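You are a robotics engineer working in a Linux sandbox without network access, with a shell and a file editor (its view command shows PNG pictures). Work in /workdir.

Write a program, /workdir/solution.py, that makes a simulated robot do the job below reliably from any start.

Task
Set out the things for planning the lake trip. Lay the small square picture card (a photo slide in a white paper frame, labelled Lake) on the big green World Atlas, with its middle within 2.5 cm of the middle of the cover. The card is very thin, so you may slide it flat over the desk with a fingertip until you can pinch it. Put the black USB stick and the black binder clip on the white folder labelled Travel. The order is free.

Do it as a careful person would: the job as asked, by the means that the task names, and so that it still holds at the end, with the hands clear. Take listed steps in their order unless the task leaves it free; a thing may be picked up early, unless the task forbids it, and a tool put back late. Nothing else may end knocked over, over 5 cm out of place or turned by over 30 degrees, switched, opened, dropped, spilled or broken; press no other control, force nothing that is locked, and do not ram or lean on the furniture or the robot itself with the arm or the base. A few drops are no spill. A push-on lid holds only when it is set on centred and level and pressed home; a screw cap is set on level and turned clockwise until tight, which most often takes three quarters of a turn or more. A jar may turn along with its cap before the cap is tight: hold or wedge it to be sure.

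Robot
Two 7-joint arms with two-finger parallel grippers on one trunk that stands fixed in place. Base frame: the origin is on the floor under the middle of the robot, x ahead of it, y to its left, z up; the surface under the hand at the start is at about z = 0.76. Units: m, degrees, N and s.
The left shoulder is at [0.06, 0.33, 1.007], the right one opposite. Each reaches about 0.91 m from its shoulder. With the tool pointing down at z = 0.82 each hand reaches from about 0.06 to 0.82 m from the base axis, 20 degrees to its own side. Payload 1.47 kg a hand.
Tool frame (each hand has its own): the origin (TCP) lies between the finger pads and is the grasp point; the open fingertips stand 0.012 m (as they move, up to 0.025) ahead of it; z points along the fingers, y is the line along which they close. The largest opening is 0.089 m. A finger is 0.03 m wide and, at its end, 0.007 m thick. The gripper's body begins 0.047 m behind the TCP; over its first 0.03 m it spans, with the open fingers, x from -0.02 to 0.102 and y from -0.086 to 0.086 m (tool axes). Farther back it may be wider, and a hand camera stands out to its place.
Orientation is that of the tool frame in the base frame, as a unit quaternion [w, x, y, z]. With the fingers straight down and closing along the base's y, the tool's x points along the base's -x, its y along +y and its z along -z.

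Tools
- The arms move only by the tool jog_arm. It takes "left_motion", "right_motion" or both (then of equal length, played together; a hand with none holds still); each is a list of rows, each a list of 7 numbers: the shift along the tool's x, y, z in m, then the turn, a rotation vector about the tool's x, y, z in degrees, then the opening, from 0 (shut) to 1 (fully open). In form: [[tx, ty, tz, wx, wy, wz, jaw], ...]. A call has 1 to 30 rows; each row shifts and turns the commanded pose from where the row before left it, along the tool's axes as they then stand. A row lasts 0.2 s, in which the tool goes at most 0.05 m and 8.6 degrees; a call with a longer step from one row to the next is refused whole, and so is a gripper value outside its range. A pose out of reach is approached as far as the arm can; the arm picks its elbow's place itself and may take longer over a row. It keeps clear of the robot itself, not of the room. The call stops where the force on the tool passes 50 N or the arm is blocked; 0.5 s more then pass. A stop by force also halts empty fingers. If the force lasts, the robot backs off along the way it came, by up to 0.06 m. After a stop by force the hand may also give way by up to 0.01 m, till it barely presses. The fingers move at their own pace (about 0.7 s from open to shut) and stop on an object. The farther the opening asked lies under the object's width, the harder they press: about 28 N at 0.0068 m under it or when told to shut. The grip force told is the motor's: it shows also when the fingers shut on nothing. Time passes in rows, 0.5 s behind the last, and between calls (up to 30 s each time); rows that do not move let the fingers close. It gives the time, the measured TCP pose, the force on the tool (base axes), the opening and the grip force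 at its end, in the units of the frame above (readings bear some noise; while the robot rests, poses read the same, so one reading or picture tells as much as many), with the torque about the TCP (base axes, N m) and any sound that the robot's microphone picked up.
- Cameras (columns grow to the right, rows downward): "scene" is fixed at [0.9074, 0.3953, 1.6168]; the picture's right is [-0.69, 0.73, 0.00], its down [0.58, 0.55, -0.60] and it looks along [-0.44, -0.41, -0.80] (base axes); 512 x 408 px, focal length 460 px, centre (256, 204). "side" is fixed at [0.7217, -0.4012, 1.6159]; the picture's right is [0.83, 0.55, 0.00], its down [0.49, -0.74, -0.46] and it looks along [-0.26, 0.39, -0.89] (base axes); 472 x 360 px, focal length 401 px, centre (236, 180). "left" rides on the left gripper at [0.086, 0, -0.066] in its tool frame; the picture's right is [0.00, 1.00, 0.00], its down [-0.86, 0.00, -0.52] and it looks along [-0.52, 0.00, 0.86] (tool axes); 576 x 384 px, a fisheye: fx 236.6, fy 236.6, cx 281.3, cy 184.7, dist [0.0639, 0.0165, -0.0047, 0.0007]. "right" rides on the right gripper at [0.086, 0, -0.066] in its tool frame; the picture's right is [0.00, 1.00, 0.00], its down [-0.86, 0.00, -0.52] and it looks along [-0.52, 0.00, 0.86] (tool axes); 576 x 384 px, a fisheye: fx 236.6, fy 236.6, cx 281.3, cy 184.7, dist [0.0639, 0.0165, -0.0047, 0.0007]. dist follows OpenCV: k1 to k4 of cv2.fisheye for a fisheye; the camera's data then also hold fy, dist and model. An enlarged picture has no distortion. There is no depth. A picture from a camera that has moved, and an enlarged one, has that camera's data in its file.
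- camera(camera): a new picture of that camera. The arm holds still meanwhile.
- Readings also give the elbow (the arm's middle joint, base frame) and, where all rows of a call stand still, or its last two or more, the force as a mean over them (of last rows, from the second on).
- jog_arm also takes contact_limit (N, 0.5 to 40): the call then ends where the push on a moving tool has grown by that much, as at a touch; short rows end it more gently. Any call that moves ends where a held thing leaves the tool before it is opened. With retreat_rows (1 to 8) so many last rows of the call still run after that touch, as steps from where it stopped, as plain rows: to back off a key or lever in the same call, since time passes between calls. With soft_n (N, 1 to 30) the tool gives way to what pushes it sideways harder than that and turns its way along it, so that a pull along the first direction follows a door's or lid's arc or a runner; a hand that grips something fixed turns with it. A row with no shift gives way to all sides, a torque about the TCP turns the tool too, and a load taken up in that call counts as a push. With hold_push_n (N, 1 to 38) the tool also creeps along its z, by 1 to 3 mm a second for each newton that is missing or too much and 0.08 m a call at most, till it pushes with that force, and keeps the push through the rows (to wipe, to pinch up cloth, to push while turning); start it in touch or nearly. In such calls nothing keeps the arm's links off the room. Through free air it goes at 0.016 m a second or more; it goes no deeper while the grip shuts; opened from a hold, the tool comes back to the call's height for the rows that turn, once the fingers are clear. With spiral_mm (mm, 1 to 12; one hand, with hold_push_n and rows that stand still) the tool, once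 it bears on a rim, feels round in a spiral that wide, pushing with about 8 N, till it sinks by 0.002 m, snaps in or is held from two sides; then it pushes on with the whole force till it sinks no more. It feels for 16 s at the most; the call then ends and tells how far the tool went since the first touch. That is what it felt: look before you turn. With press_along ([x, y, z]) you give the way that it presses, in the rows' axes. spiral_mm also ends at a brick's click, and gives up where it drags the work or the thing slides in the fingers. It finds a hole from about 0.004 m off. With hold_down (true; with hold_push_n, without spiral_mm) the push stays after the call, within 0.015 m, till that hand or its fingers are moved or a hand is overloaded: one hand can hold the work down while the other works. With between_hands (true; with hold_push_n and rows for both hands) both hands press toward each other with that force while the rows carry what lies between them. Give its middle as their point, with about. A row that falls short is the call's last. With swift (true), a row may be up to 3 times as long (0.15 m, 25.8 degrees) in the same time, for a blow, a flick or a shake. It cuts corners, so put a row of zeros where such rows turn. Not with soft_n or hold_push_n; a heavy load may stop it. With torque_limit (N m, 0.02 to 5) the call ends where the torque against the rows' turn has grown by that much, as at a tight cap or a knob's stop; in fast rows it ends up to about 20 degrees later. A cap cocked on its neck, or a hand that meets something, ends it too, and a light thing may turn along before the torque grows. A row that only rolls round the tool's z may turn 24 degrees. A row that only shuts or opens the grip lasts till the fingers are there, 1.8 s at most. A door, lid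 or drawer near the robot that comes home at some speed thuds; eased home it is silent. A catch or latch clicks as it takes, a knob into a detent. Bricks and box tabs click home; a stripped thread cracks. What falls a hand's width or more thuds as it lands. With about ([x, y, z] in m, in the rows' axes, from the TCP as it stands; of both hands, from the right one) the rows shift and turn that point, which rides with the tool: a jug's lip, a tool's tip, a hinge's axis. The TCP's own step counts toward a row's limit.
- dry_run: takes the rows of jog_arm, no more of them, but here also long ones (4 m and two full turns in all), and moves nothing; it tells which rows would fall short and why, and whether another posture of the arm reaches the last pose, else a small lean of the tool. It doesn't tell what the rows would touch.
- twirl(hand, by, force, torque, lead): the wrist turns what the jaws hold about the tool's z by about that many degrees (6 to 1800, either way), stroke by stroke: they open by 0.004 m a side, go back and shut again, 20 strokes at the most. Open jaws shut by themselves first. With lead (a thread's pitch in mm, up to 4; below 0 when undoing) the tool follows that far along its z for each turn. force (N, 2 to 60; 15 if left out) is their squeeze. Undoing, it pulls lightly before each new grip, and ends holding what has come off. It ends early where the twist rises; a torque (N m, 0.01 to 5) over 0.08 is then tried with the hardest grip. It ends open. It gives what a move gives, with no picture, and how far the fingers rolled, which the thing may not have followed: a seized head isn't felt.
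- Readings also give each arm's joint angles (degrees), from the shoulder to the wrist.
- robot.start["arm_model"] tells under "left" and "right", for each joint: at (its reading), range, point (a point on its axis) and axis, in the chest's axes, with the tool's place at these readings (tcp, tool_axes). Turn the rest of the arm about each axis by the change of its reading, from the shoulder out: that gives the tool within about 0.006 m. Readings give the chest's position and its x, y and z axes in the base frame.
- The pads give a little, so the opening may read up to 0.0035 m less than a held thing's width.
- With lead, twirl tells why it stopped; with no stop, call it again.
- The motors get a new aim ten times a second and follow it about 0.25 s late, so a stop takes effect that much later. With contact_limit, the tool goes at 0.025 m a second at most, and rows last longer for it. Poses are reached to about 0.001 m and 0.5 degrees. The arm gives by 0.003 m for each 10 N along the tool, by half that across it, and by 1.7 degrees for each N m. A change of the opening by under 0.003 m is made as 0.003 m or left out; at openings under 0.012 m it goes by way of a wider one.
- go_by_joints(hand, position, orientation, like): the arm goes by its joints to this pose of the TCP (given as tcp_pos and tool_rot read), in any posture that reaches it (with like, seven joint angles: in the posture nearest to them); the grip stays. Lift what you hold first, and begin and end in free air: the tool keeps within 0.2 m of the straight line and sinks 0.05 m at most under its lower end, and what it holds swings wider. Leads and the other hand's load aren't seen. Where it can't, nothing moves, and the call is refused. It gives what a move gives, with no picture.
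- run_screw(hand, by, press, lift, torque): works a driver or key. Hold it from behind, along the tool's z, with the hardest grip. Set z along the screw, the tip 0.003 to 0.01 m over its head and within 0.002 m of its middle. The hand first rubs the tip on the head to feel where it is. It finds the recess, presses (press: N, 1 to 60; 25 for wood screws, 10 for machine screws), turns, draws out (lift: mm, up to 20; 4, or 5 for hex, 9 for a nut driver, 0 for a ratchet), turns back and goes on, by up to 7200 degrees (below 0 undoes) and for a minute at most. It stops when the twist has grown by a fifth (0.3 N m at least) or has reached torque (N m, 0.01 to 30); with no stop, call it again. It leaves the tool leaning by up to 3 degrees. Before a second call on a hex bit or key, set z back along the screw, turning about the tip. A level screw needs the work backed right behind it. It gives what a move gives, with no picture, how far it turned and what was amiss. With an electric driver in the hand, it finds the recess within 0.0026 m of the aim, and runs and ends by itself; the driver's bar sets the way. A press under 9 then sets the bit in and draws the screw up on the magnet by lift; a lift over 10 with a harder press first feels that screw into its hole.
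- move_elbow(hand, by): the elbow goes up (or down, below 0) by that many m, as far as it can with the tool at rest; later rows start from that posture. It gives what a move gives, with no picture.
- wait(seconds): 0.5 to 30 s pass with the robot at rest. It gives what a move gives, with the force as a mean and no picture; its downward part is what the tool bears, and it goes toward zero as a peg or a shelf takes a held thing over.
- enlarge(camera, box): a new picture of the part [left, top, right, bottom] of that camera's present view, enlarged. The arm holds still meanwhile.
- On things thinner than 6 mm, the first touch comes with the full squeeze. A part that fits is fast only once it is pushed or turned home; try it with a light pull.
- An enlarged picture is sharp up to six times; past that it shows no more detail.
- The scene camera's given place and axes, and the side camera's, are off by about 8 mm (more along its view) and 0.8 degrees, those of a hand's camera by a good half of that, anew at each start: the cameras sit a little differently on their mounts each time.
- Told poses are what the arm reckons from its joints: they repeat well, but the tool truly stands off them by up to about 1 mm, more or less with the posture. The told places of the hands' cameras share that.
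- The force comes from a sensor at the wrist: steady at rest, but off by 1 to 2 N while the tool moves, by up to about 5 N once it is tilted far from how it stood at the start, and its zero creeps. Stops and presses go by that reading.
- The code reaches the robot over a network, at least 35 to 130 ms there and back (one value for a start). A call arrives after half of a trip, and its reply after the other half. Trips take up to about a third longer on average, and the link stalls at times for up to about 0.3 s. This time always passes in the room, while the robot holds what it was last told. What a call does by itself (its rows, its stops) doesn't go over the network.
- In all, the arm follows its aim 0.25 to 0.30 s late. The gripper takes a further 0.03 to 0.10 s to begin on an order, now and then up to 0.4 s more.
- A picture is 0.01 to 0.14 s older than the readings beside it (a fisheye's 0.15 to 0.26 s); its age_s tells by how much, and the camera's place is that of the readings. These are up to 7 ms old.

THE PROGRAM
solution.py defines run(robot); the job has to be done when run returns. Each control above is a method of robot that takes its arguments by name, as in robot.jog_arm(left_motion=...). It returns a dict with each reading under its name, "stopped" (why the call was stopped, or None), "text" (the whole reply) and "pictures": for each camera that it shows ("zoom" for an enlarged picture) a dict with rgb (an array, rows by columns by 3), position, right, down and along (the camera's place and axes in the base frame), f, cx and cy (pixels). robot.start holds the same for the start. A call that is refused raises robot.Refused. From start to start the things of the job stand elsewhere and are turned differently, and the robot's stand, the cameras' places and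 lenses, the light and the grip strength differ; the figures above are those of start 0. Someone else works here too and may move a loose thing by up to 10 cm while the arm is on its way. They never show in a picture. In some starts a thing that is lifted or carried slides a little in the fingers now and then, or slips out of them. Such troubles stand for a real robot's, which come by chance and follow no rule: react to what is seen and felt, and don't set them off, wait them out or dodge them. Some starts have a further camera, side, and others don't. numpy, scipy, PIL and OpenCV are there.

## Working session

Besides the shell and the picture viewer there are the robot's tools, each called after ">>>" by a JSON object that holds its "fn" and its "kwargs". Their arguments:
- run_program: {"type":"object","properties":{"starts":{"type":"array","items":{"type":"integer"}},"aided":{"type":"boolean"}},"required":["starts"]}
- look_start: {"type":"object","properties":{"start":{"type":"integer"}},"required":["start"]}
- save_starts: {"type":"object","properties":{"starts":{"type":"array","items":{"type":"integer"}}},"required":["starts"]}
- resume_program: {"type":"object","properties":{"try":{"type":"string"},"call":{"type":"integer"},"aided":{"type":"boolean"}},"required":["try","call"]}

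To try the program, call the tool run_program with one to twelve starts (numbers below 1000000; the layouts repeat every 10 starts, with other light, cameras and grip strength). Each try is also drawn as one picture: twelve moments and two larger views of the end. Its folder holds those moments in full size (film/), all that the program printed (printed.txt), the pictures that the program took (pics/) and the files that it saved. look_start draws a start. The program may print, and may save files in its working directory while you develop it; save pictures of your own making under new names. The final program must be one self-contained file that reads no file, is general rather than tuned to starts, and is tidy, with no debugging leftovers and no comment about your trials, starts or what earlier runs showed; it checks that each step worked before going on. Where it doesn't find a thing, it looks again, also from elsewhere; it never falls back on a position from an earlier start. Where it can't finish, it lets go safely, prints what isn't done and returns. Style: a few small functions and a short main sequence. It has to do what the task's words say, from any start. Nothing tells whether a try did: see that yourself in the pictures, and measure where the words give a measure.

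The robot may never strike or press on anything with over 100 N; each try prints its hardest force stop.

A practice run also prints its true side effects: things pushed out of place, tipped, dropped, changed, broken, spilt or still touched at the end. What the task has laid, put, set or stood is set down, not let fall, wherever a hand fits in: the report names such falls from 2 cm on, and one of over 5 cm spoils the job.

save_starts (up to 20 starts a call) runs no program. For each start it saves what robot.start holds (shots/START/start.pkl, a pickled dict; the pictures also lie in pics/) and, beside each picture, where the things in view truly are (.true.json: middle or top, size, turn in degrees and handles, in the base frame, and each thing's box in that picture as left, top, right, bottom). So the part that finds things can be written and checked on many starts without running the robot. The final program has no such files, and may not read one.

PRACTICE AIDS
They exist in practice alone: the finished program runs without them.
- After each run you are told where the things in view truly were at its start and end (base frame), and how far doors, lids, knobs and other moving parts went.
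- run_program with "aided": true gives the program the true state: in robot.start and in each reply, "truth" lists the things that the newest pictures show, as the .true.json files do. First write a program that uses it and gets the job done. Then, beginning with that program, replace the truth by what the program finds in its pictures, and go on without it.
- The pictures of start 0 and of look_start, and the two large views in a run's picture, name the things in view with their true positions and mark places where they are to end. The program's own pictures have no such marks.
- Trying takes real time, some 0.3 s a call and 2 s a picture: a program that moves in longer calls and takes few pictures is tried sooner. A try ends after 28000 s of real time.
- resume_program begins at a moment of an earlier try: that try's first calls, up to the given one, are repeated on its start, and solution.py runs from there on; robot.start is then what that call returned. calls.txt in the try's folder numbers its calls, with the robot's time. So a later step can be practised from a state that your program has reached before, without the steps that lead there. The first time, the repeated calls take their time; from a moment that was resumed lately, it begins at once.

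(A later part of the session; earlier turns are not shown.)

>>> {"fn": "run_program", "kwargs": {"starts": [7,41,4,35,33,31,32,38], "aided": true}}

```text
start 7: the program ran to its end; ended at 230 s after 123 calls; force stops 0; side effects: none; picture: runs/016_start7/film.png
truly, at the start (base frame, m): photo slide middle [0.608, 0.008, 0.761], turned -6.0 degrees; book middle [0.47, -0.22, 0.777], turned -90.0 degrees; usb stick middle [0.709, -0.266, 0.764], turned 78.0 degrees; file folder middle [0.7, 0.202, 0.798], turned 58.0 degrees; binder clip middle [0.672, -0.193, 0.768], turned -124.0 degrees; stapled report middle [0.65, 0.22, 0.773], turned -70.0 degrees; file folder middle [0.66, 0.226, 0.781], turned 14.0 degrees; file folder middle [0.62, 0.25, 0.764], turned -30.0 degrees; stapled report middle [0.69, 0.22, 0.79], turned -30.0 degrees; lid middle [0.725, -0.07, 0.844], turned -90.0 degrees; lid middle [0.69, -0.13, 0.799], turned -90.0 degrees; balm jar middle [0.69, -0.13, 0.781], turned -90.0 degrees; monitor middle [0.85, -0.315, 0.975], turned -88.0 degrees; stapled manual middle [0.575, -0.51, 0.763], turned -82.0 degrees; vitamin bottle middle [0.725, -0.07, 0.804], turned -90.0 degrees; letter middle [0.56, -0.545, 0.787], its own corners [[0.423, -0.468, 0.79], [0.451, -0.655, 0.77], [0.697, -0.622, 0.789], [0.668, -0.435, 0.766]], 100% lying open
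truly, at the end (base frame, m): photo slide middle [0.476, -0.226, 0.796], turned -63.0 degrees; book middle [0.47, -0.22, 0.777], turned -90.0 degrees; usb stick middle [0.709, -0.266, 0.764], turned 78.0 degrees; file folder middle [0.7, 0.202, 0.798], turned 58.0 degrees; binder clip middle [0.672, -0.193, 0.768], turned -124.0 degrees; letter middle [0.56, -0.545, 0.787], its own corners [[0.423, -0.468, 0.79], [0.451, -0.655, 0.77], [0.697, -0.622, 0.789], [0.668, -0.435, 0.766]], 100% lying open; computer eject key middle [0.687, 0.58, 1.003], slid to -0.0 (shut 0.0, open 0.003); stapled manual middle [0.575, -0.51, 0.763], turned -82.0 degrees; computer backup key middle [0.687, 0.595, 0.95], slid to -0.0 (shut 0.0, open 0.003); keyboard middle [0.595, -0.625, 0.778], turned -52.0 degrees; file folder middle [0.62, 0.25, 0.764], turned -30.0 degrees; computer power key middle [0.687, 0.67, 0.95], slid to -0.0 (shut 0.0, open 0.003); disc tray middle [0.745, 0.63, 1.031], slid to 0.0 (shut 0.0, open 0.14); file folder middle [0.66, 0.226, 0.781], turned 14.0 degrees; stapled report middle [0.65, 0.22, 0.773], turned -70.0 degrees; keyboard enter key middle [0.635, -0.672, 0.786], slid to -0.0 (shut 0.0, open 0.003)
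truly, parts that move: computer eject key slides from 0 (shut) to 3 (open) mm: -0 at the start, -0 to -0 on the way, -0 at the end; computer backup key slides from 0 (shut) to 3 (open) mm: -0 at the start, -0 to -0 on the way, -0 at the end; computer power key slides from 0 (shut) to 3 (open) mm: -0 at the start, -0 to -0 on the way, -0 at the end; disc tray slides from 0 (shut) to 140 (open) mm: 0 at the start, 0 to 0 on the way, 0 at the end; keyboard enter key slides from 0 (shut) to 3 (open) mm: -0 at the start, -0 to -0 on the way, -0 at the end; keyboard tray slides from 0 (shut) to 280 (open) mm: 0 at the start, 0 to 0 on the way, 0 at the end
[136.1] Trying again: the slide is not in the grip
[226.9] True

start 41: the program ran to its end; ended at 162 s after 88 calls; force stops 0; side effects: none; picture: runs/016_start41/film.png
truly, at the start (base frame, m): photo slide middle [0.34, 0.181, 0.761], turned -105.0 degrees; book middle [0.42, -0.17, 0.777], turned -90.0 degrees; usb stick middle [0.624, -0.292, 0.764], turned 82.0 degrees; file folder middle [0.65, 0.252, 0.798], turned 58.0 degrees; binder clip middle [0.616, -0.155, 0.768], turned -29.0 degrees; lid middle [0.64, -0.08, 0.799], turned -90.0 degrees; lid middle [0.675, -0.02, 0.844], turned -90.0 degrees; stapled report middle [0.6, 0.27, 0.773], turned -70.0 degrees; file folder middle [0.61, 0.276, 0.781], turned 14.0 degrees; monitor middle [0.8, -0.265, 0.975], turned -88.0 degrees; balm jar middle [0.64, -0.08, 0.781], turned -90.0 degrees; file folder middle [0.57, 0.3, 0.764], turned -30.0 degrees; stapled report middle [0.64, 0.27, 0.79], turned -30.0 degrees; stapled manual middle [0.525, -0.46, 0.763], turned -82.0 degrees; letter middle [0.51, -0.495, 0.787], its own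 corners [[0.373, -0.418, 0.79], [0.401, -0.605, 0.77], [0.647, -0.572, 0.789], [0.618, -0.385, 0.766]], 100% lying open; vitamin bottle middle [0.675, -0.02, 0.804], turned -90.0 degrees
truly, at the end (base frame, m): photo slide middle [0.425, -0.169, 0.796], turned -169.0 degrees; book middle [0.42, -0.17, 0.777], turned -90.0 degrees; usb stick middle [0.624, -0.292, 0.764], turned 82.0 degrees; file folder middle [0.65, 0.252, 0.798], turned 58.0 degrees; binder clip middle [0.616, -0.155, 0.768], turned -29.0 degrees; letter middle [0.51, -0.495, 0.787], its own corners [[0.373, -0.418, 0.79], [0.401, -0.605, 0.77], [0.647, -0.572, 0.789], [0.618, -0.385, 0.766]], 100% lying open; stapled manual middle [0.525, -0.46, 0.763], turned -82.0 degrees; computer eject key middle [0.637, 0.63, 1.003], slid to -0.0 (shut 0.0, open 0.003); keyboard middle [0.545, -0.575, 0.778], turned -52.0 degrees; file folder middle [0.57, 0.3, 0.764], turned -30.0 degrees; computer backup key middle [0.637, 0.645, 0.95], slid to -0.0 (shut 0.0, open 0.003); file folder middle [0.61, 0.276, 0.781], turned 14.0 degrees; stapled report middle [0.6, 0.27, 0.773], turned -70.0 degrees; keyboard enter key middle [0.585, -0.622, 0.786], slid to -0.0 (shut 0.0, open 0.003); stapled report middle [0.64, 0.27, 0.79], turned -30.0 degrees; computer power key middle [0.637, 0.72, 0.95], slid to -0.0 (shut 0.0, open 0.003)
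truly, parts that move: computer eject key slides from 0 (shut) to 3 (open) mm: -0 at the start, -0 to -0 on the way, -0 at the end; computer backup key slides from 0 (shut) to 3 (open) mm: -0 at the start, -0 to -0 on the way, -0 at the end; keyboard enter key slides from 0 (shut) to 3 (open) mm: -0 at the start, -0 to -0 on the way, -0 at the end; computer power key slides from 0 (shut) to 3 (open) mm: -0 at the start, -0 to -0 on the way, -0 at the end; keyboard print key slides from 0 (shut) to 3 (open) mm: -0 at the start, -0 to -0 on the way, -0 at the end; disc tray slides from 0 (shut) to 140 (open) mm: 0 at the start, 0 to 0 on the way, 0 at the end; keyboard tray slides from 0 (shut) to 280 (open) mm: 0 at the start, 0 to 0 on the way, 0 at the end
[157.4] True

start 4: the program ran to its end; ended at 147 s after 83 calls; force stops 0; side effects: none; picture: runs/016_start4/film.png
truly, at the start (base frame, m): photo slide middle [0.342, 0.011, 0.761], turned 32.0 degrees; book middle [0.42, -0.22, 0.777], turned -90.0 degrees; usb stick middle [0.62, -0.373, 0.764], turned -175.0 degrees; file folder middle [0.65, 0.202, 0.798], turned 58.0 degrees; binder clip middle [0.623, -0.282, 0.768], turned -156.0 degrees; lid middle [0.675, -0.07, 0.844], turned -90.0 degrees; stapled report middle [0.6, 0.22, 0.773], turned -70.0 degrees; file folder middle [0.61, 0.226, 0.781], turned 14.0 degrees; file folder middle [0.57, 0.25, 0.764], turned -30.0 degrees; lid middle [0.64, -0.13, 0.799], turned -90.0 degrees; stapled report middle [0.64, 0.22, 0.79], turned -30.0 degrees; monitor middle [0.8, -0.315, 0.975], turned -88.0 degrees; vitamin bottle middle [0.675, -0.07, 0.804], turned -90.0 degrees; letter middle [0.51, -0.545, 0.787], its own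 corners [[0.373, -0.468, 0.79], [0.401, -0.655, 0.77], [0.647, -0.622, 0.789], [0.618, -0.435, 0.766]], 100% lying open; stapled manual middle [0.525, -0.51, 0.763], turned -82.0 degrees; balm jar middle [0.64, -0.13, 0.781], turned -90.0 degrees
truly, at the end (base frame, m): photo slide middle [0.418, -0.221, 0.796], turned -29.0 degrees; book middle [0.42, -0.22, 0.777], turned -90.0 degrees; usb stick middle [0.62, -0.373, 0.764], turned -175.0 degrees; file folder middle [0.65, 0.202, 0.798], turned 58.0 degrees; binder clip middle [0.623, -0.282, 0.768], turned -156.0 degrees; computer eject key middle [0.637, 0.58, 1.003], slid to -0.0 (shut 0.0, open 0.003); letter middle [0.51, -0.545, 0.787], its own corners [[0.373, -0.468, 0.79], [0.401, -0.655, 0.77], [0.647, -0.622, 0.789], [0.618, -0.435, 0.766]], 100% lying open; computer backup key middle [0.637, 0.595, 0.95], slid to -0.0 (shut 0.0, open 0.003); stapled manual middle [0.525, -0.51, 0.763], turned -82.0 degrees; keyboard middle [0.545, -0.625, 0.778], turned -52.0 degrees; computer power key middle [0.637, 0.67, 0.95], slid to -0.0 (shut 0.0, open 0.003); file folder middle [0.57, 0.25, 0.764], turned -30.0 degrees; disc tray middle [0.695, 0.63, 1.031], slid to 0.0 (shut 0.0, open 0.14); file folder middle [0.61, 0.226, 0.781], turned 14.0 degrees; stapled report middle [0.6, 0.22, 0.773], turned -70.0 degrees; stapled report middle [0.64, 0.22, 0.79], turned -30.0 degrees
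truly, parts that move: computer eject key slides from 0 (shut) to 3 (open) mm: -0 at the start, -0 to -0 on the way, -0 at the end; computer backup key slides from 0 (shut) to 3 (open) mm: -0 at the start, -0 to -0 on the way, -0 at the end; computer power key slides from 0 (shut) to 3 (open) mm: -0 at the start, -0 to -0 on the way, -0 at the end; disc tray slides from 0 (shut) to 140 (open) mm: 0 at the start, 0 to 0 on the way, 0 at the end; keyboard enter key slides from 0 (shut) to 3 (open) mm: -0 at the start, -0 to -0 on the way, -0 at the end; keyboard print key slides from 0 (shut) to 3 (open) mm: -0 at the start, -0 to -0 on the way, -0 at the end; keyboard tray slides from 0 (shut) to 280 (open) mm: 0 at the start, 0 to 0 on the way, 0 at the end
[142.2] True

start 35: the program ran to its end; ended at 170 s after 99 calls; force stops 0; side effects: none; picture: runs/016_start35/film.png
truly, at the start (base frame, m): photo slide middle [0.455, 0.007, 0.761], turned 42.0 degrees; book middle [0.42, -0.22, 0.777], turned -90.0 degrees; usb stick middle [0.63, -0.354, 0.764], turned 107.0 degrees; file folder middle [0.65, 0.202, 0.798], turned 58.0 degrees; binder clip middle [0.62, -0.22, 0.768], turned -70.0 degrees; letter middle [0.51, -0.545, 0.787], its own corners [[0.373, -0.468, 0.79], [0.401, -0.655, 0.77], [0.647, -0.622, 0.789], [0.618, -0.435, 0.766]], 100% lying open; stapled manual middle [0.525, -0.51, 0.763], turned -82.0 degrees; monitor middle [0.8, -0.315, 0.975], turned -88.0 degrees; lid middle [0.675, -0.07, 0.844], turned -90.0 degrees; stapled report middle [0.6, 0.22, 0.773], turned -70.0 degrees; keyboard middle [0.545, -0.625, 0.778], turned -52.0 degrees; file folder middle [0.61, 0.226, 0.781], turned 14.0 degrees;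 stapled report middle [0.64, 0.22, 0.79], turned -30.0 degrees; file folder middle [0.57, 0.25, 0.764], turned -30.0 degrees; lid middle [0.64, -0.13, 0.799], turned -90.0 degrees; balm jar middle [0.64, -0.13, 0.781], turned -90.0 degrees
truly, at the end (base frame, m): photo slide middle [0.419, -0.219, 0.796], turned -9.0 degrees; book middle [0.42, -0.22, 0.777], turned -90.0 degrees; usb stick middle [0.63, -0.354, 0.764], turned 107.0 degrees; file folder middle [0.65, 0.202, 0.798], turned 58.0 degrees; binder clip middle [0.62, -0.22, 0.768], turned -70.0 degrees; computer eject key middle [0.637, 0.58, 1.003], slid to -0.0 (shut 0.0, open 0.003); letter middle [0.51, -0.545, 0.787], its own corners [[0.373, -0.468, 0.79], [0.401, -0.655, 0.77], [0.647, -0.622, 0.789], [0.618, -0.435, 0.766]], 100% lying open; computer backup key middle [0.637, 0.595, 0.95], slid to -0.0 (shut 0.0, open 0.003); stapled manual middle [0.525, -0.51, 0.763], turned -82.0 degrees; keyboard middle [0.545, -0.625, 0.778], turned -52.0 degrees; computer power key middle [0.637, 0.67, 0.95], slid to -0.0 (shut 0.0, open 0.003); file folder middle [0.57, 0.25, 0.764], turned -30.0 degrees; disc tray middle [0.695, 0.63, 1.031], slid to 0.0 (shut 0.0, open 0.14); file folder middle [0.61, 0.226, 0.781], turned 14.0 degrees; stapled report middle [0.6, 0.22, 0.773], turned -70.0 degrees; monitor middle [0.8, -0.315, 0.975], turned -88.0 degrees
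truly, parts that move: computer eject key slides from 0 (shut) to 3 (open) mm: -0 at the start, -0 to -0 on the way, -0 at the end; computer backup key slides from 0 (shut) to 3 (open) mm: -0 at the start, -0 to -0 on the way, -0 at the end; computer power key slides from 0 (shut) to 3 (open) mm: -0 at the start, -0 to -0 on the way, -0 at the end; disc tray slides from 0 (shut) to 140 (open) mm: 0 at the start, 0 to 0 on the way, 0 at the end; keyboard enter key slides from 0 (shut) to 3 (open) mm: -0 at the start, -0 to -0 on the way, -0 at the end; keyboard print key slides from 0 (shut) to 3 (open) mm: -0 at the start, -0 to -0 on the way, -0 at the end; keyboard tray slides from 0 (shut) to 280 (open) mm: 0 at the start, 0 to 0 on the way, 0 at the end
[123.3] Trying again: the slide has slipped
[164.9] True

start 33: the program ran to its end; ended at 182 s after 107 calls; force stops 0; side effects: none; picture: runs/016_start33/film.png
truly, at the start (base frame, m): photo slide middle [0.48, 0.011, 0.761], turned -13.0 degrees; book middle [0.47, -0.22, 0.777], turned -90.0 degrees; usb stick middle [0.668, -0.306, 0.764], turned 67.0 degrees; file folder middle [0.7, 0.202, 0.798], turned 58.0 degrees; binder clip middle [0.672, -0.205, 0.768], turned -32.0 degrees; letter middle [0.56, -0.545, 0.787], its own corners [[0.423, -0.468, 0.79], [0.451, -0.655, 0.77], [0.697, -0.622, 0.789], [0.668, -0.435, 0.766]], 100% lying open; stapled manual middle [0.575, -0.51, 0.763], turned -82.0 degrees; stapled report middle [0.65, 0.22, 0.773], turned -70.0 degrees; file folder middle [0.66, 0.226, 0.781], turned 14.0 degrees; file folder middle [0.62, 0.25, 0.764], turned -30.0 degrees; keyboard middle [0.595, -0.625, 0.778], turned -52.0 degrees; stapled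 report middle [0.69, 0.22, 0.79], turned -30.0 degrees; lid middle [0.69, -0.13, 0.799], turned -90.0 degrees; lid middle [0.725, -0.07, 0.844], turned -90.0 degrees; balm jar middle [0.69, -0.13, 0.781], turned -90.0 degrees; monitor middle [0.85, -0.315, 0.975], turned -88.0 degrees
truly, at the end (base frame, m): photo slide middle [0.475, -0.221, 0.796], turned -78.0 degrees; book middle [0.47, -0.22, 0.777], turned -90.0 degrees; usb stick middle [0.668, -0.306, 0.764], turned 67.0 degrees; file folder middle [0.7, 0.202, 0.798], turned 58.0 degrees; binder clip middle [0.672, -0.205, 0.768], turned -32.0 degrees; letter middle [0.56, -0.545, 0.787], its own corners [[0.423, -0.468, 0.79], [0.451, -0.655, 0.77], [0.697, -0.622, 0.789], [0.668, -0.435, 0.766]], 100% lying open; computer eject key middle [0.687, 0.58, 1.003], slid to -0.0 (shut 0.0, open 0.003); stapled manual middle [0.575, -0.51, 0.763], turned -82.0 degrees; computer backup key middle [0.687, 0.595, 0.95], slid to -0.0 (shut 0.0, open 0.003); keyboard middle [0.595, -0.625, 0.778], turned -52.0 degrees; file folder middle [0.62, 0.25, 0.764], turned -30.0 degrees; computer power key middle [0.687, 0.67, 0.95], slid to -0.0 (shut 0.0, open 0.003); disc tray middle [0.745, 0.63, 1.031], slid to 0.0 (shut 0.0, open 0.14); file folder middle [0.66, 0.226, 0.781], turned 14.0 degrees; stapled report middle [0.65, 0.22, 0.773], turned -70.0 degrees; keyboard enter key middle [0.635, -0.672, 0.786], slid to -0.0 (shut 0.0, open 0.003)
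truly, parts that move: computer eject key slides from 0 (shut) to 3 (open) mm: -0 at the start, -0 to -0 on the way, -0 at the end; computer backup key slides from 0 (shut) to 3 (open) mm: -0 at the start, -0 to -0 on the way, -0 at the end; computer power key slides from 0 (shut) to 3 (open) mm: -0 at the start, -0 to -0 on the way, -0 at the end; disc tray slides from 0 (shut) to 140 (open) mm: 0 at the start, 0 to 0 on the way, 0 at the end; keyboard enter key slides from 0 (shut) to 3 (open) mm: -0 at the start, -0 to -0 on the way, -0 at the end; keyboard tray slides from 0 (shut) to 280 (open) mm: 0 at the start, 0 to 0 on the way, 0 at the end
[98.2] Trying again: the Lake slide is no longer under the hand
[179.8] True

start 31: the program ran to its end; ended at 189 s after 106 calls; force stops 0; side effects: none; picture: runs/016_start31/film.png
truly, at the start (base frame, m): photo slide middle [0.34, 0.181, 0.761], turned -105.0 degrees; book middle [0.42, -0.17, 0.777], turned -90.0 degrees; usb stick middle [0.624, -0.292, 0.764], turned 82.0 degrees; file folder middle [0.65, 0.252, 0.798], turned 58.0 degrees; binder clip middle [0.616, -0.155, 0.768], turned -29.0 degrees; stapled report middle [0.6, 0.27, 0.773], turned -70.0 degrees; file folder middle [0.61, 0.276, 0.781], turned 14.0 degrees; file folder middle [0.57, 0.3, 0.764], turned -30.0 degrees; stapled report middle [0.64, 0.27, 0.79], turned -30.0 degrees; lid middle [0.675, -0.02, 0.844], turned -90.0 degrees; lid middle [0.64, -0.08, 0.799], turned -90.0 degrees; monitor middle [0.8, -0.265, 0.975], turned -88.0 degrees; balm jar middle [0.64, -0.08, 0.781], turned -90.0 degrees; vitamin bottle middle [0.675, -0.02, 0.804], turned -90.0 degrees; lid middle [0.77, 0.04, 0.879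], turned -90.0 degrees; stapled manual middle [0.525, -0.46, 0.763], turned -82.0 degrees
truly, at the end (base frame, m): photo slide middle [0.429, -0.169, 0.796], turned -167.0 degrees; book middle [0.42, -0.17, 0.777], turned -90.0 degrees; usb stick middle [0.624, -0.292, 0.764], turned 82.0 degrees; file folder middle [0.65, 0.252, 0.798], turned 58.0 degrees; binder clip middle [0.616, -0.155, 0.768], turned -29.0 degrees; letter middle [0.51, -0.495, 0.787], its own corners [[0.373, -0.418, 0.79], [0.401, -0.605, 0.77], [0.647, -0.572, 0.789], [0.618, -0.385, 0.766]], 100% lying open; stapled manual middle [0.525, -0.46, 0.763], turned -82.0 degrees; computer eject key middle [0.637, 0.63, 1.003], slid to -0.0 (shut 0.0, open 0.003); keyboard middle [0.545, -0.575, 0.778], turned -52.0 degrees; computer backup key middle [0.637, 0.645, 0.95], slid to -0.0 (shut 0.0, open 0.003); file folder middle [0.57, 0.3, 0.764], turned -30.0 degrees; file folder middle [0.61, 0.276, 0.781], turned 14.0 degrees; stapled report middle [0.6, 0.27, 0.773], turned -70.0 degrees; keyboard enter key middle [0.585, -0.622, 0.786], slid to -0.0 (shut 0.0, open 0.003); stapled report middle [0.64, 0.27, 0.79], turned -30.0 degrees; computer power key middle [0.637, 0.72, 0.95], slid to -0.0 (shut 0.0, open 0.003)
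truly, parts that move: computer eject key slides from 0 (shut) to 3 (open) mm: -0 at the start, -0 to -0 on the way, -0 at the end; computer backup key slides from 0 (shut) to 3 (open) mm: -0 at the start, -0 to -0 on the way, -0 at the end; computer power key slides from 0 (shut) to 3 (open) mm: -0 at the start, -0 to -0 on the way, -0 at the end; disc tray slides from 0 (shut) to 140 (open) mm: 0 at the start, 0 to 0 on the way, 0 at the end; keyboard enter key slides from 0 (shut) to 3 (open) mm: -0 at the start, -0 to -0 on the way, -0 at the end; keyboard print key slides from 0 (shut) to 3 (open) mm: -0 at the start, -0 to -0 on the way, -0 at the end; keyboard tray slides from 0 (shut) to 280 (open) mm: 0 at the start, 0 to 0 on the way, 0 at the end
[100.5] Trying again: the Lake slide is no longer under the hand
[183.9] True

start 32: the program ran to its end; ended at 173 s after 94 calls; force stops 0; side effects: none; picture: runs/016_start32/film.png
truly, at the start (base frame, m): photo slide middle [0.496, 0.021, 0.761], turned 60.0 degrees; book middle [0.42, -0.22, 0.777], turned -90.0 degrees; usb stick middle [0.617, -0.356, 0.764], turned 153.0 degrees; file folder middle [0.65, 0.202, 0.798], turned 58.0 degrees; binder clip middle [0.608, -0.253, 0.768], turned -23.0 degrees; stapled report middle [0.6, 0.22, 0.773], turned -70.0 degrees; file folder middle [0.61, 0.226, 0.781], turned 14.0 degrees; letter middle [0.51, -0.545, 0.787], its own corners [[0.373, -0.468, 0.79], [0.401, -0.655, 0.77], [0.647, -0.622, 0.789], [0.618, -0.435, 0.766]], 100% lying open; file folder middle [0.57, 0.25, 0.764], turned -30.0 degrees; stapled manual middle [0.525, -0.51, 0.763], turned -82.0 degrees; stapled report middle [0.64, 0.22, 0.79], turned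 -30.0 degrees; lid middle [0.675, -0.07, 0.844], turned -90.0 degrees; monitor middle [0.8, -0.315, 0.975], turned -88.0 degrees; vitamin bottle middle [0.675, -0.07, 0.804], turned -90.0 degrees; lid middle [0.77, -0.01, 0.879], turned -90.0 degrees; lid middle [0.64, -0.13, 0.799], turned -90.0 degrees
truly, at the end (base frame, m): photo slide middle [0.414, -0.223, 0.796], turned -18.0 degrees; book middle [0.42, -0.22, 0.777], turned -90.0 degrees; usb stick middle [0.617, -0.356, 0.764], turned 153.0 degrees; file folder middle [0.65, 0.202, 0.798], turned 58.0 degrees; binder clip middle [0.608, -0.253, 0.768], turned -23.0 degrees; computer eject key middle [0.637, 0.58, 1.003], slid to -0.0 (shut 0.0, open 0.003); letter middle [0.51, -0.545, 0.787], its own corners [[0.373, -0.468, 0.79], [0.401, -0.655, 0.77], [0.647, -0.622, 0.789], [0.618, -0.435, 0.766]], 100% lying open; computer backup key middle [0.637, 0.595, 0.95], slid to -0.0 (shut 0.0, open 0.003); stapled manual middle [0.525, -0.51, 0.763], turned -82.0 degrees; keyboard middle [0.545, -0.625, 0.778], turned -52.0 degrees; computer power key middle [0.637, 0.67, 0.95], slid to -0.0 (shut 0.0, open 0.003); file folder middle [0.57, 0.25, 0.764], turned -30.0 degrees; disc tray middle [0.695, 0.63, 1.031], slid to 0.0 (shut 0.0, open 0.14); file folder middle [0.61, 0.226, 0.781], turned 14.0 degrees; stapled report middle [0.6, 0.22, 0.773], turned -70.0 degrees; monitor middle [0.8, -0.315, 0.975], turned -88.0 degrees
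truly, parts that move: computer eject key slides from 0 (shut) to 3 (open) mm: -0 at the start, -0 to -0 on the way, -0 at the end; computer backup key slides from 0 (shut) to 3 (open) mm: -0 at the start, -0 to -0 on the way, -0 at the end; computer power key slides from 0 (shut) to 3 (open) mm: -0 at the start, -0 to -0 on the way, -0 at the end; disc tray slides from 0 (shut) to 140 (open) mm: 0 at the start, 0 to 0 on the way, 0 at the end; keyboard tray slides from 0 (shut) to 280 (open) mm: 0 at the start, 0 to 0 on the way, 0 at the end; keyboard enter key slides from 0 (shut) to 3 (open) mm: -0 at the start, -0 to -0 on the way, -0 at the end; keyboard print key slides from 0 (shut) to 3 (open) mm: -0 at the start, -0 to -0 on the way, -0 at the end
[168.4] True

start 38: the program ran to its end; ended at 188 s after 114 calls; force stops 0; side effects: none; picture: runs/016_start38/film.png
truly, at the start (base frame, m): photo slide middle [0.402, 0.008, 0.761], turned -153.0 degrees; book middle [0.47, -0.22, 0.777], turned -90.0 degrees; usb stick middle [0.713, -0.347, 0.764], turned -78.0 degrees; file folder middle [0.7, 0.202, 0.798], turned 58.0 degrees; binder clip middle [0.67, -0.22, 0.768], turned -70.0 degrees; stapled report middle [0.65, 0.22, 0.773], turned -70.0 degrees; lid middle [0.725, -0.07, 0.844], turned -90.0 degrees; file folder middle [0.66, 0.226, 0.781], turned 14.0 degrees; file folder middle [0.62, 0.25, 0.764], turned -30.0 degrees; stapled report middle [0.69, 0.22, 0.79], turned -30.0 degrees; vitamin bottle middle [0.725, -0.07, 0.804], turned -90.0 degrees; lid middle [0.69, -0.13, 0.799], turned -90.0 degrees; balm jar middle [0.69, -0.13, 0.781], turned -90.0 degrees; lid middle [0.82, -0.01, 0.879], turned -90.0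 degrees; ink bottle middle [0.82, -0.01, 0.821], turned -90.0 degrees; monitor middle [0.85, -0.315, 0.975], turned -88.0 degrees
truly, at the end (base frame, m): photo slide middle [0.469, -0.22, 0.796], turned 148.0 degrees; book middle [0.47, -0.22, 0.777], turned -90.0 degrees; usb stick middle [0.713, -0.347, 0.764], turned -78.0 degrees; file folder middle [0.7, 0.202, 0.798], turned 58.0 degrees; binder clip middle [0.67, -0.22, 0.768], turned -70.0 degrees; letter middle [0.56, -0.545, 0.787], its own corners [[0.423, -0.468, 0.79], [0.451, -0.655, 0.77], [0.697, -0.622, 0.789], [0.668, -0.435, 0.766]], 100% lying open; computer eject key middle [0.687, 0.58, 1.003], slid to -0.0 (shut 0.0, open 0.003); stapled manual middle [0.575, -0.51, 0.763], turned -82.0 degrees; computer backup key middle [0.687, 0.595, 0.95], slid to -0.0 (shut 0.0, open 0.003); keyboard middle [0.595, -0.625, 0.778], turned -52.0 degrees; file folder middle [0.62, 0.25, 0.764], turned -30.0 degrees; computer power key middle [0.687, 0.67, 0.95], slid to -0.0 (shut 0.0, open 0.003); disc tray middle [0.745, 0.63, 1.031], slid to 0.0 (shut 0.0, open 0.14); file folder middle [0.66, 0.226, 0.781], turned 14.0 degrees; stapled report middle [0.65, 0.22, 0.773], turned -70.0 degrees; keyboard enter key middle [0.635, -0.672, 0.786], slid to -0.0 (shut 0.0, open 0.003)
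truly, parts that move: computer backup key slides from 0 (shut) to 3 (open) mm: -0 at the start, -0 to -0 on the way, -0 at the end; keyboard enter key slides from 0 (shut) to 3 (open) mm: -0 at the start, -0 to -0 on the way, -0 at the end; computer eject key slides from 0 (shut) to 3 (open) mm: -0 at the start, -0 to -0 on the way, -0 at the end; computer power key slides from 0 (shut) to 3 (open) mm: -0 at the start, -0 to -0 on the way, -0 at the end; disc tray slides from 0 (shut) to 140 (open) mm: 0 at the start, 0 to 0 on the way, 0 at the end; keyboard tray slides from 0 (shut) to 280 (open) mm: 0 at the start, 0 to 0 on the way, 0 at the end
[99.7] Trying again: the Lake slide is no longer under the hand
[185.7] True
```

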